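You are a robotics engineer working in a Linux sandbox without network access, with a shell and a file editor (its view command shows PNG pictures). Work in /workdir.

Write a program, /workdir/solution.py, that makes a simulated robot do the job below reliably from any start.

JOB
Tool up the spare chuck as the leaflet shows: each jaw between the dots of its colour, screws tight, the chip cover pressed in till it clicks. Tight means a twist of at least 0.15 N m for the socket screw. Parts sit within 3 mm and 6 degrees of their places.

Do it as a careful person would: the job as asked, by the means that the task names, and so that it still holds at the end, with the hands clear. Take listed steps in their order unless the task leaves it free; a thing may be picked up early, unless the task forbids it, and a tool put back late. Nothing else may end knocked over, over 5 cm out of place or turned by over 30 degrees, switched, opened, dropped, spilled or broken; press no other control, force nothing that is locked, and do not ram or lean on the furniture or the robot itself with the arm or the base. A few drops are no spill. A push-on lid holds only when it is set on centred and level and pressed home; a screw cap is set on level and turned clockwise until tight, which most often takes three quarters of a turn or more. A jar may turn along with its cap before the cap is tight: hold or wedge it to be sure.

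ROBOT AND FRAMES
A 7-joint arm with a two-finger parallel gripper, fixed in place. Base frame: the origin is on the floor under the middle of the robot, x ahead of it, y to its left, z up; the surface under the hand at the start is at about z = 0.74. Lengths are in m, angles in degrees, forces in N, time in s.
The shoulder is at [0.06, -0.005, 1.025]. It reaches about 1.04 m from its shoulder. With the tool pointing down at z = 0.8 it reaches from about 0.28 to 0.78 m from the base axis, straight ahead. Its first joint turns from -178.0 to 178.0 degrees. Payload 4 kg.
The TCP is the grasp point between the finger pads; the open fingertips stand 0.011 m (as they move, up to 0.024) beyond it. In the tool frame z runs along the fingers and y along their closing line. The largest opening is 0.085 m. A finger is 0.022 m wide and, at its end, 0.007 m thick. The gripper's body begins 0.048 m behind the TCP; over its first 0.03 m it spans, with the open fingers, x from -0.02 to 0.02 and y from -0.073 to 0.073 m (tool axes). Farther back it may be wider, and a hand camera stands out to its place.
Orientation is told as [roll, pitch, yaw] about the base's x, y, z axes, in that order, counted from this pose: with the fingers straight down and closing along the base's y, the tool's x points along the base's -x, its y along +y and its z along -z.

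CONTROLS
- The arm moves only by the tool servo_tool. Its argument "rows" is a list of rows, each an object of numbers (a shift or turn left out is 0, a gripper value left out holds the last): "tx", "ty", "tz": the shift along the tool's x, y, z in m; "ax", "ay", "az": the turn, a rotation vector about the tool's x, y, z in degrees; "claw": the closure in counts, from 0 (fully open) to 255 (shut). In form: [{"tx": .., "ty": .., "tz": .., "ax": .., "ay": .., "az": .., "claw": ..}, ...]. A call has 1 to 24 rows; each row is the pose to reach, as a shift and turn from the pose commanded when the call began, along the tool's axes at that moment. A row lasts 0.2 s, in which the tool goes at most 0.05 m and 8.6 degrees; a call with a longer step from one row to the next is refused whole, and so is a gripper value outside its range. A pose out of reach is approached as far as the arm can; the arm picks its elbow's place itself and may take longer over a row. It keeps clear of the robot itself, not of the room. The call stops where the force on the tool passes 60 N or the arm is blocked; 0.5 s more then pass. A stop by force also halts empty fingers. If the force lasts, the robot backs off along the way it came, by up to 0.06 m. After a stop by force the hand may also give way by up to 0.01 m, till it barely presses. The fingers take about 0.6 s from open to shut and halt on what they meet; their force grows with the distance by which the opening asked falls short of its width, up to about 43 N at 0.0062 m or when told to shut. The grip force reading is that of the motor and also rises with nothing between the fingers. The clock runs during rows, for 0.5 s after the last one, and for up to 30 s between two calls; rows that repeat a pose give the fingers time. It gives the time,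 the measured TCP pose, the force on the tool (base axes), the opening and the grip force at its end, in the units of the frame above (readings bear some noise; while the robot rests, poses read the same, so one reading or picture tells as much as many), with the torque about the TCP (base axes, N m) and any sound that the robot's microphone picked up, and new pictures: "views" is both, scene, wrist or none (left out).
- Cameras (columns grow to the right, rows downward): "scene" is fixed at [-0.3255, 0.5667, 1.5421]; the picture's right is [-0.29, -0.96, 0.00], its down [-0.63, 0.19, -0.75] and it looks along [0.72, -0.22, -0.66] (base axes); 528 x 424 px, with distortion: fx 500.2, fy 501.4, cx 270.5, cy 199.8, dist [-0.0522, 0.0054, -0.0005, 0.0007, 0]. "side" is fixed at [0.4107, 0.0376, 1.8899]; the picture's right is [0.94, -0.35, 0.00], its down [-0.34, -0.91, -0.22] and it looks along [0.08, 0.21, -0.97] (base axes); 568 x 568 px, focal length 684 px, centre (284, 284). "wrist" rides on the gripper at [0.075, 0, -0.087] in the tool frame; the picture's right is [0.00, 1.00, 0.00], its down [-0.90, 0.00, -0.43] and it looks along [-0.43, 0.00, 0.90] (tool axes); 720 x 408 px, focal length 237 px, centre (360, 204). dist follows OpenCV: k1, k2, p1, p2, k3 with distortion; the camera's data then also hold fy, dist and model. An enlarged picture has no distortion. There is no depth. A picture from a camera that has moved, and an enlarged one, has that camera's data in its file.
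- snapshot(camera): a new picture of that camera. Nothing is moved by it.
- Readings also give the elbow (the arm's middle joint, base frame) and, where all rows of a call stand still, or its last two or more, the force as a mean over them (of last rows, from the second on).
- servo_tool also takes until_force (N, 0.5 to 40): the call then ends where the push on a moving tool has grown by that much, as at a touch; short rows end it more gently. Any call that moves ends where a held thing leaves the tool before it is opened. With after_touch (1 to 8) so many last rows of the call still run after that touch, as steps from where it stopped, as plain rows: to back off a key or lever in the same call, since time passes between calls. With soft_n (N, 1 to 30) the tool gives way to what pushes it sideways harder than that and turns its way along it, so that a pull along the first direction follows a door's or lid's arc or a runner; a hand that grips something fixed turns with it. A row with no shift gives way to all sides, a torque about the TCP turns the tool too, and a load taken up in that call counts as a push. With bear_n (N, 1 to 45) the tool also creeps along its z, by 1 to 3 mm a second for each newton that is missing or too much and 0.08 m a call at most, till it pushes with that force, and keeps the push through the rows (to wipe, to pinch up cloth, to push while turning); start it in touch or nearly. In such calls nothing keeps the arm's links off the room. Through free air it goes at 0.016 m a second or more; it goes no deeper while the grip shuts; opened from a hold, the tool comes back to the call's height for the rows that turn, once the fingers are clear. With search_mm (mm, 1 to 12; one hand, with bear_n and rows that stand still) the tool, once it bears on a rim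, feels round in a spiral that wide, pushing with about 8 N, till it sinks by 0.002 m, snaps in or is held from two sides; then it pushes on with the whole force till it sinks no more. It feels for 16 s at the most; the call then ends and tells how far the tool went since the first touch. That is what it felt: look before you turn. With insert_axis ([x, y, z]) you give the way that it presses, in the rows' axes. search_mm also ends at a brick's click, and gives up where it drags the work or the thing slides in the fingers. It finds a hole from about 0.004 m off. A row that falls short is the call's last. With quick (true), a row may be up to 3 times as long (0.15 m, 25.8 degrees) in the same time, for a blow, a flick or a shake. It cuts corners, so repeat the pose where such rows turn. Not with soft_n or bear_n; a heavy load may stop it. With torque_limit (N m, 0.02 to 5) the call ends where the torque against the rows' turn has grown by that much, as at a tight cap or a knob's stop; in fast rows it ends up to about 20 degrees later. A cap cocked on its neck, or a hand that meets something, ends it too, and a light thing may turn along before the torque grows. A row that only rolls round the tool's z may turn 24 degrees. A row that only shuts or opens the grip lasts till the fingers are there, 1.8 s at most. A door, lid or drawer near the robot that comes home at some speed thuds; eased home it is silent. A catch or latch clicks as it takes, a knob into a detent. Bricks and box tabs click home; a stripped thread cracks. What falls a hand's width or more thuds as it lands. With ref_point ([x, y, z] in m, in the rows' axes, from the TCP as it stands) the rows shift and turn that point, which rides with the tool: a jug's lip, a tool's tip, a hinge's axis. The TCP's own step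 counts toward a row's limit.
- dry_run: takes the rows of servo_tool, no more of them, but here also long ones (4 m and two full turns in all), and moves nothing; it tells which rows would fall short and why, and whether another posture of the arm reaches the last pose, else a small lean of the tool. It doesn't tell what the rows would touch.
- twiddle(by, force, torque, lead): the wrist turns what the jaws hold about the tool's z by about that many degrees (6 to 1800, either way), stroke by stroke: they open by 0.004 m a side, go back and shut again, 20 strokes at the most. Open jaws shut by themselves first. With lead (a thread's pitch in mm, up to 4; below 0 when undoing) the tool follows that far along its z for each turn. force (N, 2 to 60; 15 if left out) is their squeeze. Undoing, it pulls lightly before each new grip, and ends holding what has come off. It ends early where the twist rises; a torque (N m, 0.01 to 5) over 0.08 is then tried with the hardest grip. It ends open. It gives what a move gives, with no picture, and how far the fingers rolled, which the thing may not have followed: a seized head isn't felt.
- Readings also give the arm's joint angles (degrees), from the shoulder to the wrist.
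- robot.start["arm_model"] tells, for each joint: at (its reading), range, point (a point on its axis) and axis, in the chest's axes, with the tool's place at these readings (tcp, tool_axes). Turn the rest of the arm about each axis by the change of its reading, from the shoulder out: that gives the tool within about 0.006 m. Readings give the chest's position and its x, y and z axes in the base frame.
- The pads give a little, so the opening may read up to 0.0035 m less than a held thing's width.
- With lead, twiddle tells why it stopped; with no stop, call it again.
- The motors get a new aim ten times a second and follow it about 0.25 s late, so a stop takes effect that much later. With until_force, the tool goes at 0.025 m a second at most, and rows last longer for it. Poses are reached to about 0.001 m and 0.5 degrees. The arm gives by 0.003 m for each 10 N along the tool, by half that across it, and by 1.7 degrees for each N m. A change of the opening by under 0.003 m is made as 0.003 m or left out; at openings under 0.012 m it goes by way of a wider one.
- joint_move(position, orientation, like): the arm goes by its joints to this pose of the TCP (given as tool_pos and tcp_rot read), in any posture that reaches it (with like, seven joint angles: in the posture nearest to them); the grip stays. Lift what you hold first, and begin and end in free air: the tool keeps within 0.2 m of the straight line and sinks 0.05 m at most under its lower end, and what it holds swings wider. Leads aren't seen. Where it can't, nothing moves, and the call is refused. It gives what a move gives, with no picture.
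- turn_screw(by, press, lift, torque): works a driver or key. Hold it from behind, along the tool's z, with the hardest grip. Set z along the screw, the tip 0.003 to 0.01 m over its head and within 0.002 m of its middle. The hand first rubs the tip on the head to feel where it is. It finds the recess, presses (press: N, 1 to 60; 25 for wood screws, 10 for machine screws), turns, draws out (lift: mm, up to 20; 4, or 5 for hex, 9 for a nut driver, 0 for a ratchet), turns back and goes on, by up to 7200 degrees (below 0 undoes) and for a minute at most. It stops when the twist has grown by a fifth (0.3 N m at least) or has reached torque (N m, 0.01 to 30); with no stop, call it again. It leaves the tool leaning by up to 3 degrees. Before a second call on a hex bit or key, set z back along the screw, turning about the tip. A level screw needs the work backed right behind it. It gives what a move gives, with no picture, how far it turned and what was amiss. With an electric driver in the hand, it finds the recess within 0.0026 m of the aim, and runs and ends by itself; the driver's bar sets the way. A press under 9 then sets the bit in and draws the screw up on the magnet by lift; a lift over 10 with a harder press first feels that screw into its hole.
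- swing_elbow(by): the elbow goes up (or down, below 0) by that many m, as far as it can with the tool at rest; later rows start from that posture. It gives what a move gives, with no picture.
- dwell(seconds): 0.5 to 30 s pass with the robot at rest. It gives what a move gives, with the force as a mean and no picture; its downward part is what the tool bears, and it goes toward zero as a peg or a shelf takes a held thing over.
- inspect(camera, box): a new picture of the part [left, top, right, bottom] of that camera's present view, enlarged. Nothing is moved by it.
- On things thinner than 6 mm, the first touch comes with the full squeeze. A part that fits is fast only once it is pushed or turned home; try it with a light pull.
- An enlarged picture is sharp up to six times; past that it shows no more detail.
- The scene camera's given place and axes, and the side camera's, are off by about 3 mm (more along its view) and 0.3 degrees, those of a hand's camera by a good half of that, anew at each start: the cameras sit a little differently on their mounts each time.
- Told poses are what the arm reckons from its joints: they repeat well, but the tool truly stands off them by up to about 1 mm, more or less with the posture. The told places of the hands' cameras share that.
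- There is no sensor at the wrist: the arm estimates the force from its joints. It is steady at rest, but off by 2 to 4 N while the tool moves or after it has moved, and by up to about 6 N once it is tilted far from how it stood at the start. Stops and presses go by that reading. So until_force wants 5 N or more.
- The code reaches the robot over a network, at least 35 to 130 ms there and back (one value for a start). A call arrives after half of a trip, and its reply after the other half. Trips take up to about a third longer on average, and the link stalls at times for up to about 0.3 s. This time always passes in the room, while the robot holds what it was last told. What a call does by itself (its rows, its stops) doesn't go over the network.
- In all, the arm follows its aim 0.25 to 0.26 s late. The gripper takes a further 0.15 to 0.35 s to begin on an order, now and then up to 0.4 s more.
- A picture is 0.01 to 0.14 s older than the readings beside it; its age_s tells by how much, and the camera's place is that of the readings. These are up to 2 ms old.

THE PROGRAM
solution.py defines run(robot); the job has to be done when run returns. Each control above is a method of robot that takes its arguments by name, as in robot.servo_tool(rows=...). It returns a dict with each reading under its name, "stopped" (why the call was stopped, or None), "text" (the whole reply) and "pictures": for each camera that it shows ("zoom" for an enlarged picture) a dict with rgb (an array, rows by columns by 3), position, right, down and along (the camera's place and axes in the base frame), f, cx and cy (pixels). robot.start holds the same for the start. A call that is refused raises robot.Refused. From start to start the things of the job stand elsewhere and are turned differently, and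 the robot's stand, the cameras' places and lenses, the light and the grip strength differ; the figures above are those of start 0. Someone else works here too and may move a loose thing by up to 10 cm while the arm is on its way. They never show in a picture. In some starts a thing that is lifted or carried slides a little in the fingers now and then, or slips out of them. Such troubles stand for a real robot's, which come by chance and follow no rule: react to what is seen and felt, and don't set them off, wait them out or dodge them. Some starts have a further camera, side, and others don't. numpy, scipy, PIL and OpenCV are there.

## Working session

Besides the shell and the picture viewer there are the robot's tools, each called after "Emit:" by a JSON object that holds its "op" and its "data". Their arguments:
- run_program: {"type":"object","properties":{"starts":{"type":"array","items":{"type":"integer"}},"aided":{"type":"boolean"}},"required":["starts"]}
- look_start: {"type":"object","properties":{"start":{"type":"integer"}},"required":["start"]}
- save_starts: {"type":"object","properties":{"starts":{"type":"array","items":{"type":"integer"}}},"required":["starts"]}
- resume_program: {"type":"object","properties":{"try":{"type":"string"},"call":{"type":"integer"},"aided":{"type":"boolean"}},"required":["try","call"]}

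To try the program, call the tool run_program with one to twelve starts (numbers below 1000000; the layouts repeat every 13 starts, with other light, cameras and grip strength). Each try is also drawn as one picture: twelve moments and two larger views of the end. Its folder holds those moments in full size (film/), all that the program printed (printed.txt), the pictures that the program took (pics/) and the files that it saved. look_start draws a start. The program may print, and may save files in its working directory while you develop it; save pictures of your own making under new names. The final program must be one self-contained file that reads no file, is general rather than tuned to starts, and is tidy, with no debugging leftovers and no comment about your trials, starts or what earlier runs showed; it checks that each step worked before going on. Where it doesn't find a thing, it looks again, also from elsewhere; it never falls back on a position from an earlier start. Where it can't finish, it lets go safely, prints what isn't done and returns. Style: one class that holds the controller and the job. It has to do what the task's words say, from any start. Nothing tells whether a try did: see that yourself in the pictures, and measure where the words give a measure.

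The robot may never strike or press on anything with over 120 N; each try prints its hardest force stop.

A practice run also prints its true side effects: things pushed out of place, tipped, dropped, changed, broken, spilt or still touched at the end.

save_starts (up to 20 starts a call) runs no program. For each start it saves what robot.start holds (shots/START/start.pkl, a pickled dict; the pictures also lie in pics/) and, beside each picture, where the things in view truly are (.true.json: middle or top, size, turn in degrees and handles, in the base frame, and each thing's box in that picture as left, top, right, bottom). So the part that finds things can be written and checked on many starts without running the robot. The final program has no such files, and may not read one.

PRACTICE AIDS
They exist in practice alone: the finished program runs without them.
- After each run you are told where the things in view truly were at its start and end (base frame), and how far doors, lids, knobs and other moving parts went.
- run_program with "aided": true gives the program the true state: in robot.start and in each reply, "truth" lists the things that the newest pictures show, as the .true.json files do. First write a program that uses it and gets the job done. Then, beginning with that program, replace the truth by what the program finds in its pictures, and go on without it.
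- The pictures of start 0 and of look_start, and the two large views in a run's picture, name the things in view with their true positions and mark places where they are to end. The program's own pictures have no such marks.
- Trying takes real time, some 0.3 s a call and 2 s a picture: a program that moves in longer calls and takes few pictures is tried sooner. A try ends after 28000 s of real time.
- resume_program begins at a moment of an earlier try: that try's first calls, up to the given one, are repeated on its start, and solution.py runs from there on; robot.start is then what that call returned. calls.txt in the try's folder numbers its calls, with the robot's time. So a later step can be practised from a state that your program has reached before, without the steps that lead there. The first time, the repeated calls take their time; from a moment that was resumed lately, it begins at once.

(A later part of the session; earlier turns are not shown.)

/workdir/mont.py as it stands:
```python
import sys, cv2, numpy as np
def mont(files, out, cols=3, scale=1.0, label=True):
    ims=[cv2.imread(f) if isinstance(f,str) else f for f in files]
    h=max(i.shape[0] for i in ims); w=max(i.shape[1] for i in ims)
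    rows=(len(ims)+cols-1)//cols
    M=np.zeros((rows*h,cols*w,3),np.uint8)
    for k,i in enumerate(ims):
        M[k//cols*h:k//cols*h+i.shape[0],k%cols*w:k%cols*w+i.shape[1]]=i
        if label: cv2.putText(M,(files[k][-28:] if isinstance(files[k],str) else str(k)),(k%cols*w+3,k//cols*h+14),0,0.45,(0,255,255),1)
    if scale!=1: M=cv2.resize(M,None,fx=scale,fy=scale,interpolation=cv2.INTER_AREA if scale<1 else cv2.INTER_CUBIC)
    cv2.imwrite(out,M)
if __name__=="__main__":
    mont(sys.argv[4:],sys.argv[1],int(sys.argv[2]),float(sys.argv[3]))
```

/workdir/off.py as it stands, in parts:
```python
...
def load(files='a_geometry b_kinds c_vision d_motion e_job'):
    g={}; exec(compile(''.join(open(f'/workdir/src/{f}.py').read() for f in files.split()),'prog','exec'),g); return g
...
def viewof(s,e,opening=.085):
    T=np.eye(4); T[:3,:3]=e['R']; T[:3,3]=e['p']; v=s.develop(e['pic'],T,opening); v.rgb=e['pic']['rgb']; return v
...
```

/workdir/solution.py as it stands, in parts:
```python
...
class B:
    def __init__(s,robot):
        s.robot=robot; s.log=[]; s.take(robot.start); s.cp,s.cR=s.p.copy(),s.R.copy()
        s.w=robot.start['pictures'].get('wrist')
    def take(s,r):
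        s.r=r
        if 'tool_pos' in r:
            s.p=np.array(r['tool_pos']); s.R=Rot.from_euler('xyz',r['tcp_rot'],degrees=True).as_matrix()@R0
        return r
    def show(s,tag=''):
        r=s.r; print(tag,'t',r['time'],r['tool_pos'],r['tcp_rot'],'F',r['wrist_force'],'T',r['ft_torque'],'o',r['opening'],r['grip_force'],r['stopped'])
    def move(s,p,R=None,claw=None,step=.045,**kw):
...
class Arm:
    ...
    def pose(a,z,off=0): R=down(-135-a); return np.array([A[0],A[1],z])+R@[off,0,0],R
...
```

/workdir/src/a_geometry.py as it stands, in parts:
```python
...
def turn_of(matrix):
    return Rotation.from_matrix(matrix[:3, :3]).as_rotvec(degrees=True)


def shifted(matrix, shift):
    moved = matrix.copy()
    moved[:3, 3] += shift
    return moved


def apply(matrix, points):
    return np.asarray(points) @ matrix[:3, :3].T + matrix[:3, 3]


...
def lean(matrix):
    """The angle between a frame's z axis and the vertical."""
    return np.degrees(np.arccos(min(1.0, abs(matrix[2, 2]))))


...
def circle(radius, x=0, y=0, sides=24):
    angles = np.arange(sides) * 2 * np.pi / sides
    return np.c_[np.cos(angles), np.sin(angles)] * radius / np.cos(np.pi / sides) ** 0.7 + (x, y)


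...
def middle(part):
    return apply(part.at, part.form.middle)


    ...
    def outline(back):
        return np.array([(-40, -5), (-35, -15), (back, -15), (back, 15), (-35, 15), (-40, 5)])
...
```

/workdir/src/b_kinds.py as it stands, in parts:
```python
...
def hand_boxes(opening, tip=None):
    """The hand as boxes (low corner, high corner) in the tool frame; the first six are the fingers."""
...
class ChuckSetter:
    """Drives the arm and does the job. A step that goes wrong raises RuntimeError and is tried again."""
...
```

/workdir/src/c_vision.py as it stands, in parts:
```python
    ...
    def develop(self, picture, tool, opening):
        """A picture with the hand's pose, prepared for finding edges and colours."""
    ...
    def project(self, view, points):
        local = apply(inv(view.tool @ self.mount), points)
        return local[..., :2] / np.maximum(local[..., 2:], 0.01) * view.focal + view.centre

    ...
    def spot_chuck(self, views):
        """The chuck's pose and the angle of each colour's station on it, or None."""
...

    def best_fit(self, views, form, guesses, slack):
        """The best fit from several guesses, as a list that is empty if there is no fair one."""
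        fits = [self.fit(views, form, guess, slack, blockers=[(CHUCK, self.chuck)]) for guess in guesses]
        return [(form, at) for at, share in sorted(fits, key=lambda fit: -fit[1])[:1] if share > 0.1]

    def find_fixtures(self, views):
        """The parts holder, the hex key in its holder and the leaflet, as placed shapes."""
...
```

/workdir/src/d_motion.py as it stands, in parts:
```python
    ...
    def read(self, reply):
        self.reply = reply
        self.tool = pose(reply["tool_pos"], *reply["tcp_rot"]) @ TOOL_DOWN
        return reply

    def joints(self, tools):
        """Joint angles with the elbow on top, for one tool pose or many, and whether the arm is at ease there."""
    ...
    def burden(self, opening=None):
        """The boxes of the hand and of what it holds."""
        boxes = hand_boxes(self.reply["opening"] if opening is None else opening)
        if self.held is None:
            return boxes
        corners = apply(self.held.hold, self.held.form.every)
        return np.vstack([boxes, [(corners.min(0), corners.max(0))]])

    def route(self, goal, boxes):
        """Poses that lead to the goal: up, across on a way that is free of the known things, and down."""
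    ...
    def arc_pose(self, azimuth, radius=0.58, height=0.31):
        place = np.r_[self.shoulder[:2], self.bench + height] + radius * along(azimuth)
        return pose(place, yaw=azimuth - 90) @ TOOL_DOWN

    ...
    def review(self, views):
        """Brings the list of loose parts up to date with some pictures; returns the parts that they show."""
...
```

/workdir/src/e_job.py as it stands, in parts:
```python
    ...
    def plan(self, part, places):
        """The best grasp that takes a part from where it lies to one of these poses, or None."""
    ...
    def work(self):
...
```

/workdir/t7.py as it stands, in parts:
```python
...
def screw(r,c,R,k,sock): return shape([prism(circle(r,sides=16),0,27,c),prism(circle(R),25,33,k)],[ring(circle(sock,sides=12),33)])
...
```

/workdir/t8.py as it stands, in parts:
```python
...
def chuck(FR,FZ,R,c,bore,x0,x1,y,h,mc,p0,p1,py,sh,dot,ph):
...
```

```bash
cd /workdir; cat src/e_job.py; cat off.py
```

```text
    # ------------------------------------------------------------ choosing a grasp

    @staticmethod
    def grasps(part):
        """Ways to take a part as it lies: (cost, tool pose, width, the spot pinched in the part's frame)."""
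        for rank, (axis, width, spot, depths) in enumerate(KINDS[part.kind].grips):
            if axis is not None:
                yaws = [heading(part.at[:3, axis])] if abs(part.at[2, axis]) < 0.3 else []
            elif lean(part.at) < 15:
                yaws = np.arange(0, 180, 15) + heading(part.at[:3, 1])
            else:
                yaws = [heading(part.at[:3, 2]) + 90]
            spot = np.array(spot) * MM
            for yaw, side, tilt in product(yaws, (-90, 90), TILTS):
                frame = pose(apply(part.at, spot), pitch=tilt, yaw=yaw + side) @ TOOL_DOWN
                for order, depth in enumerate(depths):
                    tool = shifted(frame, frame[:3, 2] * (depth * MM - fingertip(width * MM)))
                    yield 6 * rank + 7 * order + 0.4 * abs(tilt), tool, width * MM, spot

    def grasp_room(self, part, tool, width):
        """The cost of a grasp's tightness, and the opening to come in with; an endless cost if it is blocked."""
        others, tip = self.obstacles(but=part), fingertip(width)
        if apply(tool, box_corners(hand_boxes(width)))[..., 2].min() < self.bench + 1.2 * MM:
            return np.inf, None
        for extra, spare in ((0, 0.012), (12, 0.006)):
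            boxes = hand_boxes(width + spare, tip)
            gap = self.room(tool, boxes, others)
            if gap < 1.2 * MM or self.room(tool, boxes, [(part.form, part.at)]) < MM:
                continue
            ways = [tool @ pose((0, 0, -back)) for back in (0.015, 0.04, 0.08)]
            ways += [shifted(tool, UP * rise) for rise in (0.015, 0.035)]
            gap = min(gap, *(self.room(way, boxes, others) for way in ways))
            if gap > 1.2 * MM:
                return extra + 4 * max(0, 6 - gap / MM), width + spare
        return np.inf, None

    def release_room(self, part, tool, width):
        """The cost of the tightness where a part is let go; endless if the hand does not fit there."""
        boxes, others = hand_boxes(width + 0.005, fingertip(width)), self.obstacles(but=part)
        gap = apply(tool, box_corners(boxes))[..., 2].min() - self.bench
        for rise in (0, 0.015, 0.04):
            gap = min(gap, self.room(shifted(tool, UP * rise), boxes, others)) if gap > 0.8 * MM else gap
        return 3 * max(0, 4 - gap / MM) if gap > 0.8 * MM else np.inf

    def plan(self, part, places):
        """The best grasp that takes a part from where it lies to one of these poses, or None."""
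        costs, tools, widths, spots = map(np.array, zip(*self.grasps(part)))
        angles, fine = self.joints(tools)
        lifted, backed = tools.copy(), tools @ pose((0, 0, -0.08))
        lifted[:, 2, 3] += 0.035
        fine &= self.joints(lifted)[1] & self.joints(backed)[1]
        costs = costs + 0.04 * np.abs(angles[:, 6] - self.reply["joint angles"][6])
        for before in self.failed:
            costs += 40 * ((np.abs(tools - before)[:, :3, :3].max((1, 2)) < 0.5)
                           & (norm((tools - before)[:, :3, 3], axis=1) < 0.03))
        same = [pose(part.form.middle, *turn) @ pose(-part.form.middle) for turn in KINDS[part.kind].same]
        seats = np.array([place @ turn for place in places for turn in same])
        goals = seats @ inv(part.at) @ tools[:, None]
        picks, drops = np.nonzero(fine[:, None] & (goals[..., 2, 2] < -0.45) & (np.abs(goals[..., 2, 1]) < 0.3))
        goals = goals[picks, drops]
        if not len(goals):
            return None
        raised = goals.copy()
        raised[:, 2, 3] += 0.04
        there, fine = self.joints(goals)
        totals = (costs[picks] + 0.8 * np.degrees(np.arccos(-goals[:, 2, 2].clip(-1, 1)))
                  + 0.04 * np.abs(there[:, 6] - angles[picks, 6]) + 0.3 * (45 - there[:, 3]).clip(0))
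        totals[~(fine & self.joints(raised)[1])] = np.inf
        best, taking, leaving = Record(cost=np.inf), {}, {}
        for index in np.argsort(totals):
            if totals[index] >= best.cost or len(taking) + len(leaving) > (500 if best.cost < np.inf else 2500):
                break
            pick, key = picks[index], (goals[index].round(4) + 0.0).tobytes()
            if pick not in taking:
                taking[pick] = self.grasp_room(part, tools[pick], widths[pick])
            cost = totals[index] + taking[pick][0]
            if cost < best.cost:
                if key not in leaving:
                    leaving[key] = self.release_room(part, goals[index], widths[pick])
                if cost + leaving[key] < best.cost:
                    best = Record(cost=cost + leaving[key], part=part, tool=tools[pick], width=widths[pick],
                                  spot=spots[pick], opening=taking[pick][1], place=seats[drops[index]])
        return best if best.cost < np.inf else None

    # ------------------------------------------------------------ picking up

    def choose(self, kind, seat):
        """The grasp for the handiest loose part of a kind; looks round if none is known."""
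        centre = heading(self.chuck[:3, 3] - self.shoulder)
        for radius in (None, 0.58, 0.45, 0.64):
            if radius:
                self.review(self.sweep(centre + np.arange(-64, 65, 16) + 80 * (0.58 - radius), radius))
            parts = sorted((part for part in self.loose if part.kind == kind), key=lambda part: -part.score)
            plans = [plan for part in parts[:4] if (plan := self.plan(part, [seat]))]
            if plans:
                return min(plans, key=lambda plan: plan.cost - 40 * plan.part.score)
        raise RuntimeError("it cannot be taken as it lies" if parts else "it was not found")

    def fetch(self, kind, seat):
        """Looks closely at a part, grips it and lifts it. Returns the pose to which it is to be brought."""
        plan = self.choose(kind, seat)
        for _ in range(4):
            part = plan.part
            self.go(plan.tool @ pose((0, 0, -0.08)), plan.opening)
            seen = self.review([self.look(middle(part), 0.055)])
            if not any(other.kind == kind and norm(middle(other) - middle(part)) < 0.02 for other in seen):
                self.loose = [other for other in self.loose if other is not part]
                self.failed.append(plan.tool)
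                seen = self.review([self.look(middle(part), 0.14)])
            plans = [plan for other in seen if other.kind == kind and (plan := self.plan(other, [seat]))]
            plan = min(plans, key=lambda plan: plan.cost + 500 * norm(middle(plan.part) - middle(part)), default=None)
            if plan is None:
                plan = self.choose(kind, seat)
                continue
            step = inv(self.tool) @ plan.tool
            if norm(middle(plan.part) - middle(part)) < 0.02 and norm(step[:2, 3]) < 0.02 and norm(turn_of(step)) < 25:
                return self.grip(plan)
        raise RuntimeError("it could not be seen well enough to take it")

    def grip(self, plan):
        part, above = plan.part, plan.tool @ pose((0, 0, -0.06))
        self.follow([above], opening=plan.opening)
        arrived = self.follow([plan.tool], 0.005, until_force=12)
        if not arrived or not -0.0045 < self.set_fingers(0) - plan.width < 0.0025:
            self.set_fingers(plan.opening)
            self.follow([above])
            self.failed.append(plan.tool)
            raise RuntimeError("the fingers did not get hold of it")
        error = (inv(plan.tool) @ self.tool)[:3, 3] * (1, 0, 1)
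        part.hold = shifted(inv(plan.tool) @ part.at, -error)
        part.width, part.spot = plan.width, plan.spot
        self.held = part
        self.loose = [other for other in self.loose if other is not part]
        self.follow([shifted(self.tool, 0.035 * UP)], 0.012)
        self.check_hold()
        return plan.place

    def check_hold(self):
        """Raises if the held part has left the fingers, and notes where to look for it."""
        if self.held is not None and self.reply["opening"] < self.held.width - 0.0055:
            self.lost, self.held = self.tool[:3, 3].copy(), None
            raise RuntimeError("it slipped out of the fingers")

    # ------------------------------------------------------------ putting in

    def measure_hold(self):
        """Sees how the held part really sits in the fingers."""
        part = self.held
        at = self.tool @ part.hold
        view = self.look(apply(at, part.form.middle), 0.8 * part.form.radius)
        axes = self.tool @ pose(apply(part.hold, part.spot))
        at, share = self.fit([view], part.form, at, (1, 0.3, 0.3, 0.5, 1.5, 0.5), axes)
        if share > 0.25:
            part.hold = inv(self.tool) @ at

    def measure_seat(self, place):
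        """The seat as the camera sees it from here, which takes the arm's own errors out."""
        part = self.held
        view = self.look(place[:3, 3] + 0.01 * UP, 0.06)
        blockers = [(other.form, other.at) for other in self.fitted] + [(part.form, self.tool @ part.hold)]
        chuck, share = self.fit([view], CHUCK, self.chuck, (0.7, 0.7, 0.2, 0, 0, 0.2), pose(place[:3, 3]), blockers)
        return chuck @ inv(self.chuck) @ place if share > 0.2 else place

    def tool_for(self, place):
        """The tool pose that brings the held part to a place; a round part keeps its turn."""
        part = self.held
        if KINDS[part.kind].same is ANY_YAW:
            move = turn_of(inv(place) @ self.tool @ part.hold)
            place = place @ pose(yaw=move[2])
        return place @ inv(part.hold)

    def insert(self, place):
        """Brings the held part over its seat and slides it in, feeling for the hole if it catches."""
        part = self.held
        stroke = KINDS[part.kind].stroke * MM
        self.go(shifted(place @ inv(part.hold), (stroke + 0.012) * UP))
        for _ in range(3):
            self.measure_hold()
            goal = self.tool_for(self.measure_seat(place))
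            self.align(shifted(goal, (stroke + 0.003) * UP), apply(inv(goal), place[:3, 3]))
            self.check_hold()
            drop = self.tool[2, 3] - goal[2, 3]
            self.follow([shifted(self.tool, -(drop + 0.001) * UP)], 0.004, until_force=8)
            if self.tool[2, 3] - goal[2, 3] > 0.004:
                self.read(self.robot.servo_tool(rows=[{}] * 3, bear_n=10, search_mm=4,
                                                insert_axis=(-self.tool[2, :3]).tolist()))
            self.check_hold()
            if self.tool[2, 3] - goal[2, 3] < 0.004:
                return
            self.follow([shifted(self.tool, 0.016 * UP)])
            self.check_hold()
        raise RuntimeError("it does not go in")

    def press_home(self):
        """Presses the held cover down until it clicks."""
        for force in (30, 36, 42):
            reply = self.read(self.robot.servo_tool(rows=[{}] * 15, bear_n=force,
                                                    insert_axis=(-self.tool[2, :3]).tolist()))
            if "snap" in reply["text"] or "click" in reply["text"]:
                return
        raise RuntimeError("it did not click")

    def let_go(self):
        """Opens the fingers a little and lifts them off the part, which is returned."""
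        part, self.held = self.held, None
        self.ease()
        part.at = self.tool @ part.hold
        self.set_fingers(part.width + 0.005)
        self.follow([shifted(self.tool, 0.04 * UP)], 0.015)
        return part

    def sits(self, form, place):
        """Whether a picture from above shows a shape at this place."""
        centre = apply(place, form.middle)
        self.view_from(centre, 0.1, self.yaw(), 0.01)
        blockers = [(other.form, other.at) for other in self.fitted if norm(middle(other) - centre) > 0.02]
        at, share = self.fit([self.look(centre, 0.03)], form, place, (1.2, 1.2, 0, 0, 0, 1.5),
                             blockers=blockers + [(CHUCK, self.chuck)])
        return share > 0.25 and norm(apply(at, form.middle) - centre) < 0.0015

    def fit_part(self, kind, seat):
        """Takes a part of this kind, puts it into its seat and sees that it sits."""
        place = self.fetch(kind, seat)
        self.insert(place)
        if kind == "chip cover":
            self.press_home()
        part = self.let_go()
        if not self.sits(part.form, seat):
            raise RuntimeError("it does not sit in its place")
        part.at = seat
        self.fitted.append(part)
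        return part

    # ------------------------------------------------------------ tightening

    def tighten(self, screw, station):
        """Runs a screw down with the fingers, in short strokes beside the jaw's step, until it is tight."""
        tip, wide, swing = fingertip(0.013), claw(0.019), 26
        axis = station @ pose((0.066, 0, 0.0293 + tip))
        hands = [pose((0.0045, 0, 0), yaw=yaw) @ TOOL_DOWN for yaw in (0, 180)]
        hand = min(hands, key=lambda hand: abs(self.joints(axis @ hand)[0][0, 6]))
        self.go(shifted(axis @ hand, 0.03 * UP), 0.021)
        self.align(shifted(axis @ hand, 0.016 * UP), apply(inv(hand), (0, 0, 0)))
        if not self.follow([shifted(self.tool, UP * (axis[2, 3] - self.tool[2, 3]))], 0.004, until_force=10):
            raise RuntimeError("the fingers do not get round the screw's head")
        last = 0

        def turn(*steps):
            """Each step is an angle to turn to or, in a list, a closure of the fingers. Returns the reply."""
            nonlocal last
            start, poses, claws = axis @ pose(yaw=last) @ hand, [], {}
            for step in steps:
                if isinstance(step, list):
                    claws[len(poses)] = step[0]
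                    angles = [last]
                else:
                    angles = np.linspace(last, step, int(abs(step - last) / 20) + 2)[1:]
                    last = step
                poses += [axis @ pose(yaw=angle) @ hand for angle in angles]
            if self.send(poses, claws, start, quick=True)["stopped"]:
                raise RuntimeError("turning was stopped: " + self.reply["stopped"])
            return self.reply

        def twist_at(angle):
            """The twist that the screw bears when the fingers have turned to this angle."""
            turn([wide], min(angle + 14, swing + 2), [255])
            loaded = turn(angle)["ft_torque"][2]
            return loaded - turn([wide])["ft_torque"][2]

        turn(swing)
        for _ in range(9):
            turn(*[[255], -swing, [wide], swing] * 3)
        angles = np.linspace(swing, -swing, 5)
        for _ in range(30):
            widths = [turn([wide], swing, [255])["opening"]] + [turn(angle)["opening"] for angle in angles[1:]]
            if max(widths - np.minimum.accumulate(widths)) > 0.5 * MM:  # the head stands and pries the fingers apart
                for lag in (9, 14, 4):
                    angle = np.clip((angles[np.argmin(widths)] - lag + 30) % 60 - 30, -swing - 1, swing - 2)
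                    if twist_at(angle) >= TIGHT:
                        turn(0)
                        self.follow([shifted(self.tool, 0.035 * UP)], 0.015)
                        screw.at = station @ pose((0.066, 0, 0.003))
                        if not self.sits(SCREW, screw.at):
                            raise RuntimeError("the screw is stuck above the jaw")
                        return
        turn([wide], 0)
        raise RuntimeError("the screw does not get tight")

    # ------------------------------------------------------------ the job

    def recover(self):
        """After a mishap: lets go of anything held, and gets the hand clear."""
        if self.held is not None:
            self.let_go()
        self.follow([self.within_reach(shifted(self.tool, 0.04 * UP))])

    def attempt(self, name, action, *arguments):
        """Does a step, again if it goes wrong. Returns its result; raises if it never works."""
        for _ in range(5):
            try:
                return action(*arguments)
            except (RuntimeError, self.robot.Refused) as trouble:
                reason = trouble
                print(f"{name}: {trouble}")
                self.recover()
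        raise RuntimeError(f"{name}: {reason}")

    def work(self):
        self.attempt("finding the chuck", self.survey)
        stations = {colour: self.chuck @ pose(yaw=angle) for colour, angle in self.stations.items()}
        self.attempt("chip cover", self.fit_part, "chip cover", self.chuck @ KINDS["chip cover"].seat)
        for step in ("jaw key", "jaw", "screw", "stop post"):
            for colour, station in stations.items():
                kind = f"{colour} jaw" if step == "jaw" else step
                part = self.attempt(f"{step} ({colour})", self.fit_part, kind, station @ KINDS[kind].seat)
                if step == "screw":
                    self.attempt(f"tightening ({colour})", self.tighten, part, station)
        self.view_from(self.chuck[:3, 3], 0.2, self.yaw())


def run(robot):
    ChuckSetter(robot).work()
import pickle,sys,time,numpy as np,cv2
from mont import mont
np.set_printoptions(precision=3,suppress=True,linewidth=200)
def load(files='a_geometry b_kinds c_vision d_motion e_job'):
    g={}; exec(compile(''.join(open(f'/workdir/src/{f}.py').read() for f in files.split()),'prog','exec'),g); return g
globals().update(load())
def blank():
    s=ChuckSetter.__new__(ChuckSetter); s.mount=CAMERA_MOUNT; s.wood=np.array([.28,-.38,4.75]); s.bench=BENCH; s.fixtures=[]; s.fitted=[]; s.loose=[]; s.shoulder=np.array([.06,0,1.025]); return s
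def viewof(s,e,opening=.085):
    T=np.eye(4); T[:3,:3]=e['R']; T[:3,3]=e['p']; v=s.develop(e['pic'],T,opening); v.rgb=e['pic']['rgb']; return v
def overlay(s,v,things,blockers=(),k=1):
    im=cv2.resize(v.rgb[...,::-1],None,fx=k,fy=k,interpolation=cv2.INTER_CUBIC).copy()
    for f,at in things:
        for u,w in (s.project(v,s.outline(v,f,at,blockers)[0])+.5)*k-.5: cv2.circle(im,(int(u*16),int(w*16)),12,(0,255,0),-1,cv2.LINE_AA,4)
    return im
NAME={'jaw key':'jaw key','top jaw':'jaw','stop post':'stop post','socket screw':'screw','chip cover':'chip cover'}
```

```bash
cd /workdir; cat t1.py; cat truth.py; cat mont.py; ls runs; ls runs/007_start101; python3 -c "
import pickle
L=pickle.load(open('runs/007_start101/log.pkl','rb'))
print(type(L), len(L))
print(L.keys() if isinstance(L,dict) else [ (list(e.keys()) if isinstance(e,dict) else type(e)) for e in L[:3]])
"; cat shots/0/pics/*wrist*.true.json | head -50
```

```text
from off import *
for st in map(int,sys.argv[1:]):
    L=pickle.load(open(f'runs/007_start{st}/log.pkl','rb')); s=blank(); t0=time.time()
    V=[viewof(s,e) for e in L if e['tag']=='survey']; th=L[-1]['things']
    ok=[c for c in [s.spot_chuck(V)] if c]
    if not ok: print(st,'NO CHUCK'); continue
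    s.chuck,stn=ok[0]; s.fixtures=s.find_fixtures(V); t1=time.time()
    out=[]
    for f,at in s.fixtures:
        n={id(HOLDER):'chuck parts holder',id(HEX_KEY):'hex key holder',id(LEAFLET):'leaflet'}[id(f)]; t=[t for t in th if t['name']==n][0]
        out.append((n[:5],((apply(at,f.middle)-t['centre'])[:2]*1000).round().tolist(),round(wrapped(2*(heading(at[:,0])-t['yaw']))/2)))
    print(st,round(s.fit(V,CHUCK,s.chuck,(1,1,0,0,0,1))[1],2),s.chuck[:2,3],stn,out,round(t1-t0,1))
    hits={i:[] for i,t in enumerate(th) if t['name'] in NAME}; ims=[]
    for k,v in enumerate(V):
        P=s.detect(v); ims.append(overlay(s,v,s.obstacles()+[(p.form,p.at) for p in P]))
        for p in P:
            c=apply(p.at,p.form.middle); i=min(hits,key=lambda i:norm(c-th[i]['centre'])); e=norm(c-th[i]['centre'])
            if e<.005 and p.kind.endswith(NAME[th[i]['name']]) and abs(lean(p.at)-th[i]['tilt'])<10 and (p.form is not JAW or abs(wrapped(heading(p.at[:,0])-th[i]['yaw']))<10): hits[i].append((p.match,p.share))
            elif not (p.form is KEY and e<.008): print('   FALSE',k,p.kind,c,round(lean(p.at)),round(p.match,2),round(p.share,2),th[i]['name'],round(e,3))
    print('   ',' '.join('%s%d(%.2f,%.2f)'%(th[i]['name'].split()[1][:3],len(h),*max(h,key=sum)) if h else 'MISS:%s%s'%(th[i]['name'],th[i]['centre']) for i,h in sorted(hits.items(),key=lambda x:th[x[0]]['name'])),round(time.time()-t1,1))
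    mont(ims[1:7],f'pics/s{st}.png',2,1)
import json,glob,sys
def truth(i):
    T={}
    for f in sorted(glob.glob(f'shots/{i}/pics/*.true.json')):
        for t in json.load(open(f))['things']:
            T[(t['name'],tuple(t['centre']))]=t
    return [T[k] for k in sorted(T)]
if __name__=="__main__":
  for i in sys.argv[1:]:
    print('==',i)
    import math
    for t in truth(i):
        print('  ',t['name'][:12],t['centre'],'r=%.2f'%math.hypot(*t['centre'][:2]),t['yaw'],t['tilt'],t['size'] if 'holder' in t['name'] or i=='0' else '', {k:v for k,v in t.items() if k not in('name','centre','yaw','tilt','size','box','foot_top_z')} or '')
import sys, cv2, numpy as np
def mont(files, out, cols=3, scale=1.0, label=True):
    ims=[cv2.imread(f) if isinstance(f,str) else f for f in files]
    h=max(i.shape[0] for i in ims); w=max(i.shape[1] for i in ims)
    rows=(len(ims)+cols-1)//cols
    M=np.zeros((rows*h,cols*w,3),np.uint8)
    for k,i in enumerate(ims):
        M[k//cols*h:k//cols*h+i.shape[0],k%cols*w:k%cols*w+i.shape[1]]=i
        if label: cv2.putText(M,(files[k][-28:] if isinstance(files[k],str) else str(k)),(k%cols*w+3,k//cols*h+14),0,0.45,(0,255,255),1)
    if scale!=1: M=cv2.resize(M,None,fx=scale,fy=scale,interpolation=cv2.INTER_AREA if scale<1 else cv2.INTER_CUBIC)
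    cv2.imwrite(out,M)
if __name__=="__main__":
    mont(sys.argv[4:],sys.argv[1],int(sys.argv[2]),float(sys.argv[3]))
002_start0
003_start0
005_start0
006_start0
007_start101
007_start102
007_start103
007_start104
007_start105
007_start106
007_start107
007_start108
007_start109
007_start110
007_start111
007_start112
008_start0
009_start0
010_start0
011_start0
calls.txt
film
film.png
log.pkl
pics
printed.txt
solution.py
<class 'list'> 21
[['tag', 'pic', 'p', 'R', 'truth'], ['tag', 'pic', 'p', 'R', 'truth'], ['tag', 'pic', 'p', 'R', 'truth']]
{"time_s": 0.0, "things": [{"name": "jaw key", "centre": [0.259, 0.334, 0.748], "size": [0.012, 0.02, 0.016], "yaw": 35.0, "tilt": 0, "foot_top_z": [0.74, 0.756], "box": [462, 8, 484, 30]}, {"name": "top jaw", "centre": [0.32, 0.439, 0.758], "size": [0.054, 0.03, 0.036], "yaw": 67.0, "tilt": 0, "foot_top_z": [0.74, 0.776], "box": [515, 51, 563, 91]}, {"name": "stop post", "centre": [0.772, 0.071, 0.765], "size": [0.016, 0.016, 0.051], "yaw": -73.0, "tilt": 0, "foot_top_z": [0.74, 0.791], "box": [303, 296, 313, 318]}, {"name": "jaw key", "centre": [0.532, 0.49, 0.748], "size": [0.012, 0.02, 0.016], "yaw": 172.0, "tilt": 0, "foot_top_z": [0.74, 0.756], "box": [524, 200, 536, 209]}, {"name": "top jaw", "centre": [0.337, 0.628, 0.758], "size": [0.054, 0.03, 0.036], "yaw": 34.0, "tilt": 0, "foot_top_z": [0.74, 0.776], "box": [642, 62, 696, 108]}, {"name": "stop post", "centre": [0.51, 0.042, 0.765], "size": [0.016, 0.016, 0.051], "yaw": 150.0, "tilt": 0, "foot_top_z": [0.74, 0.791], "box": [268, 188, 285, 207]}, {"name": "jaw key", "centre": [0.319, 0.309, 0.748], "size": [0.012, 0.02, 0.016], "yaw": 139.0, "tilt": 0, "foot_top_z": [0.74, 0.756], "box": [438, 61, 456, 79]}, {"name": "top jaw", "centre": [0.288, 0.73, 0.758], "size": [0.054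, 0.03, 0.036], "yaw": 172.0, "tilt": 0, "foot_top_z": [0.74, 0.776]}, {"name": "stop post", "centre": [0.622, -0.013, 0.765], "size": [0.016, 0.016, 0.051], "yaw": -53.0, "tilt": 0, "foot_top_z": [0.74, 0.791]}, {"name": "socket screw", "centre": [0.395, 0.216, 0.745], "size": [0.013, 0.013, 0.033], "yaw": 88.0, "tilt": 82, "foot_top_z": [0.737, 0.754], "box": [370, 121, 391, 130]}, {"name": "socket screw", "centre": [0.484, 0.232, 0.745], "size": [0.013, 0.013, 0.033], "yaw": -83.0, "tilt": 82, "foot_top_z": [0.737, 0.754], "box": [378, 174, 398, 182]}, {"name": "socket screw", "centre": [0.626, 0.057, 0.762], "size": [0.013, 0.013, 0.033], "yaw": -45.0, "tilt": 0, "foot_top_z": [0.746, 0.779], "box": [289, 248, 298, 259]}, {"name": "chip cover", "centre": [0.443, 0.562, 0.755], "size": [0.042, 0.042, 0.03], "yaw": -66.0, "tilt": 0, "foot_top_z": [0.74, 0.77], "box": [572, 143, 603, 168]}, {"name": "t-handle hex key", "centre": [0.698, 0.268, 0.803], "size": [0.076, 0.018, 0.114], "yaw": -26.0, "tilt": 0, "foot_top_z": [0.746, 0.86], "box": [394, 283, 424, 332]}, {"name": "chuck parts holder", "centre": [0.611, 0.115, 0.75], "size": [0.15, 0.104, 0.02], "yaw": -45.0, "tilt": 0, "foot_top_z": [0.74, 0.76], "box": [280, 198, 370, 278]}, {"name": "hex key holder", "centre": [0.698, 0.268, 0.76], "size": [0.09, 0.08, 0.04], "yaw": -26.0, "tilt": 0, "foot_top_z": [0.74, 0.78], "box": [374, 251, 430, 304]}]}
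```

View /workdir/start0/pics/000_scene.png

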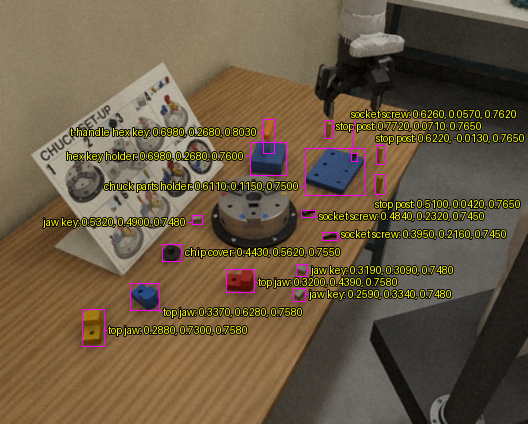

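```bash
cd /workdir; cat > src/z_dev.py <<'EOF'


# ================================================================ development layer
import sys, pickle, time, traceback, os
np.set_printoptions(precision=4, suppress=True, linewidth=200)
DEV = __DEV__
FORMS = {id(v): k for k, v in list(globals().items()) if isinstance(v, Record) and hasattr(v, "planes")}


class Spy:
    def __init__(self, robot):
        self.inner, self.start, self.Refused, self.n, self.t = robot, robot.start, robot.Refused, DEV.get("call", 0), 0.0
        self.truth = robot.start.get("truth", [])
        self.log = open("trace.txt", "w", buffering=1)
        self.peak = 0

    def __getattr__(self, name):
        def call(**kw):
            self.n += 1
            try:
                r = getattr(self.inner, name)(**kw)
            except self.Refused as e:
                print(self.n, name, "REFUSED", e, file=self.log)
                raise
            self.t = r.get("time", self.t)
            if r.get("truth"):
                self.truth = r["truth"]
            short = {k: (len(v) if k == "rows" else v) for k, v in kw.items() if k not in ("insert_axis", "like")}
            extra = [l for l in r.get("text", "").split("\n") if not l.startswith(("time", "tool_pos", "tcp_rot", "wrist_force", "ft_torque", "opening", "grip_force", "joint", "elbow", "chest", "truth"))]
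            print(self.n, name, short, "t", r.get("time"), np.round(r.get("tool_pos", []), 4), np.round(r.get("tcp_rot", []), 1), "F", r.get("wrist_force"), "Tz", r.get("ft_torque", [0, 0, 0])[2], "op", r.get("opening"), "STOP " + str(r["stopped"]) if r.get("stopped") else "", " ".join(extra)[:200] if name != "inspect" else "", file=self.log)
            return r
        return call


def short(a):
    if isinstance(a, np.ndarray):
        if a.shape == (4, 4):
            return "<%s %s>" % (np.round(a[:3, 3], 4), np.round(Rotation.from_matrix(a[:3, :3]).as_euler("xyz", degrees=True), 1))
        return str(np.round(a, 4))
    if isinstance(a, Record):
        if hasattr(a, "planes"):
            return FORMS.get(id(a), "?")
        if hasattr(a, "kind"):
            return "%s@%s/l%d/s%.2f" % (a.kind, np.round(middle(a), 4), lean(a.at), getattr(a, "score", 0))
        if hasattr(a, "tool") and hasattr(a, "part"):
            return "plan(%s cost %.0f tilt %.0f open %.3f tool %s)" % (short(a.part), a.cost, lean(a.tool), a.opening, short(a.tool))
        return "view"
    if isinstance(a, (list, tuple)):
        return "[" + ", ".join(short(x) for x in a) + "]"
    return "%.3f" % a if isinstance(a, float) else str(a)


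class Dev(ChuckSetter):
    depth = 0

    def say(self, *a):
        print("%4d %6.1f %s" % (self.robot.n, self.robot.t, "  " * self.depth), *a)

    def picture(self, box):
        reply = self.robot.inspect(camera="wrist", box=[int(side) for side in box])
        pic = reply["pictures"]["zoom"]
        view = self.develop(pic, self.tool, self.reply["opening"])
        view.rgb, view.n = pic["rgb"], self.robot.n
        small = {k: v for k, v in pic.items() if k != "rgb"}
        small["png"] = cv2.imencode(".png", pic["rgb"])[1]
        with open("views.pkl", "ab") as f:
            pickle.dump(dict(n=view.n, pic=small, tool=self.tool, opening=self.reply["opening"], mount=self.mount, truth=self.robot.truth), f)
        return view

    def draw(self, view, things, tag, blockers=()):
        im = view.rgb[..., ::-1].copy()
        for form, at in things:
            for u, w in self.project(view, self.outline(view, form, at, blockers)[0]):
                cv2.circle(im, (int(u * 16), int(w * 16)), 14, (0, 255, 0), -1, cv2.LINE_AA, 4)
        os.makedirs("ov", exist_ok=True)
        cv2.imwrite("ov/%04d_%s.jpg" % (view.n, tag), im)

    def fit(self, views, form, guess, slack, axes=None, blockers=(), calibrate=False):
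        at, share = super().fit(views, form, guess, slack, axes, blockers, calibrate)
        who = sys._getframe(1).f_code.co_name
        if who not in ("confirm", "<listcomp>", "best_fit", "spot_chuck"):
            ax = pose(apply(guess, form.middle)) if axes is None else axes
            move = inv(ax) @ at @ inv(guess) @ ax
            self.say("fit", who, FORMS.get(id(form)), "share %.2f" % share, "mm", np.round(move[:3, 3] * 1000, 2), "deg", np.round(turn_of(move), 2))
            self.draw(views[0], [(form, at)], who + "_" + FORMS.get(id(form), ""), blockers)
        return at, share

    def detect(self, view):
        parts = super().detect(view)
        self.draw(view, [(p.form, p.at) for p in parts], "detect")
        return parts

    def state(self):
        def pack(p):
            return None if p is None else dict(vars(p), form=FORMS[id(p.form)])
        d = {k: v for k, v in vars(self).items() if k not in ("robot", "reply", "tool", "depth")}
        for k in ("fitted", "loose"):
            d[k] = [pack(p) for p in d[k]]
        d["held"] = pack(d["held"])
        d["fixtures"] = [(FORMS[id(f)], at) for f, at in d["fixtures"]]
        return d

    def restore(self, d):
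        def unpack(p):
            return None if p is None else Record(**dict(p, form=globals()[p["form"]]))
        d = dict(d)
        for k in ("fitted", "loose"):
            d[k] = [unpack(p) for p in d[k]]
        d["held"] = unpack(d["held"])
        d["fixtures"] = [(globals()[f], at) for f, at in d["fixtures"]]
        vars(self).update(d)

    def attempt(self, name, *a, **k):
        with open("states.pkl", "ab") as f:
            pickle.dump((self.robot.n, name, self.state()), f)
        return super().attempt(name, *a, **k)

    if DEV.get("notight"):
        def tighten(self, screw, *a):
            screw.tight = True


def traced(name):
    inner = getattr(Dev, name)

    def outer(self, *a, **k):
        self.say(">", name, *[short(x) for x in a if not callable(x)][:3])
        self.depth += 1
        t0 = time.process_time()
        try:
            r = inner(self, *a, **k)
        except Exception as e:
            self.depth -= 1
            self.say("! FAIL", name, repr(e))
            raise
        self.depth -= 1
        if r is not None:
            self.say("<", name, short(r)[:900], "cpu %.1f" % (time.process_time() - t0))
        return r
    setattr(Dev, name, outer)


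for _n in __TRACED__:
    if hasattr(Dev, _n):
        traced(_n)


def run(robot):
    real = sys.stdout
    sys.stdout = open("out.txt", "w", buffering=1)
    try:
        job = Dev(Spy(robot))
        if DEV.get("state"):
            job.restore(pickle.loads(DEV["state"]))
        exec(DEV.get("code", "job.work()"), dict(globals(), job=job))
        print("END", job.robot.n, job.robot.t)
    except BaseException:
        traceback.print_exc(file=sys.stdout)
    sys.stdout = real
    lines = open("out.txt").read().split("\n")
    print("\n".join(l[:150] for l in lines if l and not l[:4].strip().isdigit())[-700:])
EOF
cat > build.py <<'EOF'
"""build.py final | dev [notight] [code=...] [state=runs/X:call]"""
import sys,pickle
def records(path):
    with open(path,'rb') as f:
        while True:
            try: yield pickle.load(f)
            except EOFError: return
if __name__=='__main__':
    src=''.join(open(f'/workdir/src/{f}.py').read() for f in 'a_geometry b_kinds c_vision d_motion e_job'.split())
    if sys.argv[1]=='dev':
        D={}
        for a in sys.argv[2:]:
            k,_,v=a.partition('='); D[k]=v or True
        if 'codefile' in D: D['code']=open(D.pop('codefile')).read()
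        if 'state' in D:
            run,call=D['state'].split(':'); D['call']=int(call)
            D['state']=pickle.dumps([s for n,name,s in records(run+'/states.pkl') if n<=int(call)][-1])
        T='survey review choose fetch grip insert press_home let_go sits fit_part tighten recover attempt set_down regrasp put_aside inspect_work rearrange search check_work run_down'.split()
        src+=open('/workdir/src/z_dev.py').read().replace('__DEV__',repr(D)).replace('__TRACED__',repr(T))
    compile(src,'s','exec'); open('/workdir/solution.py','w').write(src); print(len(src.split('\n')),'lines')
EOF
python3 build.py dev notight
cat > t10.py <<'EOF'
# planner offline on the recorded surveys
from off import *
S0=pickle.load(open('shots/0/start.pkl','rb'))
class R: start=S0
for st in map(int,sys.argv[1:]):
    L=pickle.load(open(f'runs/007_start{st}/log.pkl','rb')); s=ChuckSetter(R); t0=time.time()
    V=[viewof(s,e) for e in L if e['tag']=='survey']; th=L[-1]['things']
    s.chuck,s.stations=s.spot_chuck(V); s.fixtures=s.find_fixtures(V); s.review(V)
    print(st,st%13,'chuck',s.chuck[:2,3],len(s.loose),'parts',round(time.time()-t0,1))
    s.tool=s.arc_pose(40); s.reply=dict(s.reply); s.reply['joint angles']=s.joints(s.tool)[0][0]
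    stations={c:s.chuck@pose(yaw=a) for c,a in s.stations.items()}
    steps=[('chip cover',s.chuck)]+[(f'{c} jaw' if k=='jaw' else k,stn) for k in ('jaw key','jaw','screw','stop post') for c,stn in stations.items()]
    for kind,stn in steps:
        t0=time.time(); seat=stn@KINDS[kind].seat
        parts=[p for p in s.loose if p.kind==kind]
        plans=[pl for p in parts if (pl:=s.plan(p,[seat]))]
        if not plans: print('   NO PLAN',kind,[(middle(p),round(lean(p.at))) for p in parts]); continue
        pl=min(plans,key=lambda p:p.cost-40*p.part.score); t1=time.time()
        goal=pl.place@inv(pl.part.at)@pl.tool
        try:
            s.route(pl.tool@pose((0,0,-.08)),hand_boxes(pl.opening)); s.tool=shifted(pl.tool,.035*UP); s.reply['joint angles']=s.joints(s.tool)[0][0]
            s.loose=[p for p in s.loose if p is not pl.part]; pl.part.hold=inv(pl.tool)@pl.part.at; s.held=pl.part; s.reply['opening']=pl.width
            s.route(shifted(goal,(KINDS[kind].stroke*MM+.012)*UP),s.burden()); r=''
        except RuntimeError as e: r=str(e)
        if pl.cost>25 or r or t1-t0>2: print('   %-10s %s lean %2d cost %3d tilt %2d/%2d w %.3f op %.3f cpu %.1f+%.1f %s'%(kind,middle(pl.part),lean(pl.part.at),pl.cost,lean(pl.tool),lean(goal),pl.width,pl.opening,t1-t0,time.time()-t1,r))
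        s.held=None; s.loose=[p for p in s.loose if p is not pl.part]; pl.part.at=seat; s.fitted.append(pl.part); s.tool=shifted(goal,.1*UP); s.reply['joint angles']=s.joints(s.tool)[0][0]
EOF
export OMP_NUM_THREADS=1; (python3 t10.py 101 102 103 104 105 106 > o1.txt 2>&1 &  python3 t10.py 107 108 109 110 111 112 > o2.txt 2>&1; wait); cat o1.txt o2.txt
```

```text
1336 lines
101 10 chuck [0.642 0.218] 13 parts 7.0
   NO PLAN screw [(array([0.525, 0.121, 0.746]), 83)]
102 11 chuck [0.536 0.324] 13 parts 5.7
   jaw key    [0.593 0.451 0.748] lean  0 cost  25 tilt  0/ 0 w 0.020 op 0.032 cpu 0.8+0.1 
   jaw key    [0.423 0.303 0.748] lean  0 cost  72 tilt 21/21 w 0.012 op 0.024 cpu 0.8+0.2 
   screw      [0.458 0.138 0.746] lean 83 cost  85 tilt 31/50 w 0.014 op 0.026 cpu 0.2+0.1 
   NO PLAN stop post [(array([0.555, 0.458, 0.748]), 90)]
103 12 chuck [0.609 0.184] 13 parts 7.2
   jaw key    [0.261 0.23  0.748] lean  0 cost  26 tilt  7/ 7 w 0.020 op 0.032 cpu 0.1+0.1 
   NO PLAN jaw key [(array([0.508, 0.037, 0.746]), 90), (array([0.288, 0.376, 0.746]), 90)]
   NO PLAN jaw key [(array([0.508, 0.037, 0.746]), 90), (array([0.288, 0.376, 0.746]), 90)]
   NO PLAN screw [(array([0.751, 0.082, 0.746]), 83)]
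   stop post  [ 0.864 -0.164  0.765] lean  0 cost  27 tilt 21/21 w 0.016 op 0.028 cpu 0.1+0.2 
104 0 chuck [0.501 0.36 ] 13 parts 6.0
   NO PLAN yellow jaw [(array([0.289, 0.731, 0.758]), 0)]
   NO PLAN screw [(array([0.394, 0.215, 0.746]), 83), (array([0.483, 0.232, 0.746]), 83)]
   screw      [0.394 0.215 0.746] lean 83 cost  90 tilt 32/51 w 0.014 op 0.026 cpu 0.2+0.1 
105 1 chuck [ 0.51  -0.251] 12 parts 7.4
   screw      [ 0.463 -0.385  0.746] lean 83 cost  86 tilt 31/50 w 0.014 op 0.026 cpu 0.2+0.3 
   NO PLAN stop post []
106 2 chuck [0.362 0.432] 13 parts 7.1
   jaw key    [0.407 0.533 0.748] lean  0 cost  48 tilt  7/ 7 w 0.020 op 0.032 cpu 0.5+0.2 
   screw      [0.366 0.266 0.746] lean 83 cost  87 tilt 32/50 w 0.014 op 0.026 cpu 0.2+0.2 
107 3 chuck [0.501 0.361] 13 parts 6.4
   NO PLAN jaw key [(array([0.321, 0.305, 0.746]), 90)]
   screw      [0.447 0.19  0.746] lean 83 cost  85 tilt 32/50 w 0.014 op 0.026 cpu 0.1+0.2 
108 4 chuck [ 0.51  -0.197] 13 parts 6.7
   jaw key    [0.33  0.074 0.748] lean  0 cost  27 tilt  7/ 7 w 0.020 op 0.032 cpu 0.1+0.1 
   NO PLAN jaw key [(array([0.559, 0.142, 0.746]), 90)]
109 5 chuck [0.573 0.289] 13 parts 6.4
   jaw key    [0.566 0.566 0.748] lean  0 cost  41 tilt 14/14 w 0.020 op 0.032 cpu 0.1+0.1 
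   NO PLAN jaw key [(array([0.33 , 0.367, 0.746]), 90)]
   screw      [0.589 0.082 0.746] lean 83 cost  92 tilt 21/61 w 0.014 op 0.026 cpu 0.1+0.2 
110 6 chuck [ 0.509 -0.201] 13 parts 6.2
   screw      [ 0.417 -0.304  0.746] lean 83 cost  86 tilt 32/51 w 0.014 op 0.026 cpu 0.1+0.3 
   stop post  [ 0.604 -0.615  0.765] lean  0 cost  30 tilt 22/22 w 0.016 op 0.028 cpu 0.1+0.4 
   NO PLAN stop post [(array([ 0.602, -0.331,  0.748]), 90)]
111 7 chuck [0.644 0.218] 13 parts 6.1
   NO PLAN jaw key [(array([0.41 , 0.409, 0.746]), 90)]
   NO PLAN screw [(array([0.514, 0.065, 0.746]), 83)]
   stop post  [0.87  0.182 0.765] lean  0 cost  31 tilt 22/21 w 0.016 op 0.028 cpu 0.1+0.2 
112 8 chuck [ 0.658 -0.202] 13 parts 6.8
   jaw key    [ 0.796 -0.147  0.748] lean  0 cost  43 tilt 14/13 w 0.012 op 0.024 cpu 1.5+0.2 
   jaw key    [ 0.729 -0.109  0.748] lean  0 cost  48 tilt  7/ 7 w 0.020 op 0.032 cpu 1.1+0.2 
   NO PLAN jaw key [(array([ 0.661, -0.093,  0.748]), 0)]
   screw      [ 0.51  -0.353  0.746] lean 83 cost  93 tilt 21/61 w 0.014 op 0.026 cpu 0.1+0.2 
```

Emit:
{"op": "run_program", "data": {"starts": [0], "aided": true}}

```text
start 0: the program ran to its end; ended at 647 s after 447 calls; force stops 0; side effects: none; picture: runs/012_start0/film.png
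truly, at the start (base frame, m): jaw key middle [0.259, 0.334, 0.748], turned 35.0 degrees; top jaw middle [0.32, 0.439, 0.758], turned 67.0 degrees; stop post middle [0.772, 0.071, 0.765], turned -73.0 degrees; jaw key middle [0.532, 0.49, 0.748], turned 172.0 degrees; top jaw middle [0.337, 0.628, 0.758], turned 34.0 degrees; stop post middle [0.51, 0.042, 0.765], turned 150.0 degrees; jaw key middle [0.319, 0.309, 0.748], turned 139.0 degrees; top jaw middle [0.288, 0.73, 0.758], turned 172.0 degrees; stop post middle [0.622, -0.013, 0.765], turned -53.0 degrees; socket screw middle [0.395, 0.216, 0.745], turned 88.0 degrees; socket screw middle [0.484, 0.232, 0.745], turned -83.0 degrees; socket screw middle [0.626, 0.057, 0.762], turned -45.0 degrees; chip cover middle [0.443, 0.562, 0.755], turned -66.0 degrees; t-handle hex key middle [0.698, 0.268, 0.803], turned -26.0 degrees; chuck parts holder middle [0.611, 0.115, 0.75], turned -45.0 degrees; hex key holder middle [0.698, 0.268, 0.76], turned -26.0 degrees
truly, at the end (base frame, m): jaw key middle [0.464, 0.371, 0.821], turned -15.0 degrees; top jaw middle [0.32, 0.439, 0.758], turned 67.0 degrees; stop post middle [0.772, 0.071, 0.765], turned -73.0 degrees; jaw key middle [0.53, 0.389, 0.821], turned -135.0 degrees; top jaw middle [0.337, 0.628, 0.758], turned 34.0 degrees; stop post middle [0.51, 0.042, 0.765], turned 150.0 degrees; jaw key middle [0.319, 0.309, 0.748], turned 139.0 degrees; top jaw middle [0.288, 0.73, 0.758], turned 172.0 degrees; stop post middle [0.622, -0.013, 0.765], turned -53.0 degrees; socket screw middle [0.395, 0.216, 0.745], turned 88.0 degrees; socket screw middle [0.484, 0.232, 0.745], turned -83.0 degrees; socket screw middle [0.626, 0.057, 0.762], turned -45.0 degrees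; chip cover middle [0.502, 0.361, 0.817], turned -78.0 degrees
ecent call last):
  File "solution.py", line 1329, in run
    exec(DEV.get("code", "job.work()"), dict(globals(), job=job))
    ~~~~^^^^^^^^^^^^^^^^^^^^^^^^^^^^^^^^^^^^^^^^^^^^^^^^^^^^^^^^^
  File "<string>", line 1, in <module>
  File "solution.py", line 1167, in work
    part = self.attempt(f"{step} ({colour})", self.fit_part, kind, station @ KINDS[kind].seat)
  File "solution.py", line 1305, in outer
    r = inner(self, *a, **k)
  File "solution.py", line 1290, in attempt
    return super().attempt(name, *a, **k)
           ~~~~~~~~~~~~~~~^^^^^^^^^^^^^^^
  File "solution.py", line 1158, in attempt
    raise RuntimeError(f"{name}: {reason}")
RuntimeError: jaw key (yellow): it was not found
```

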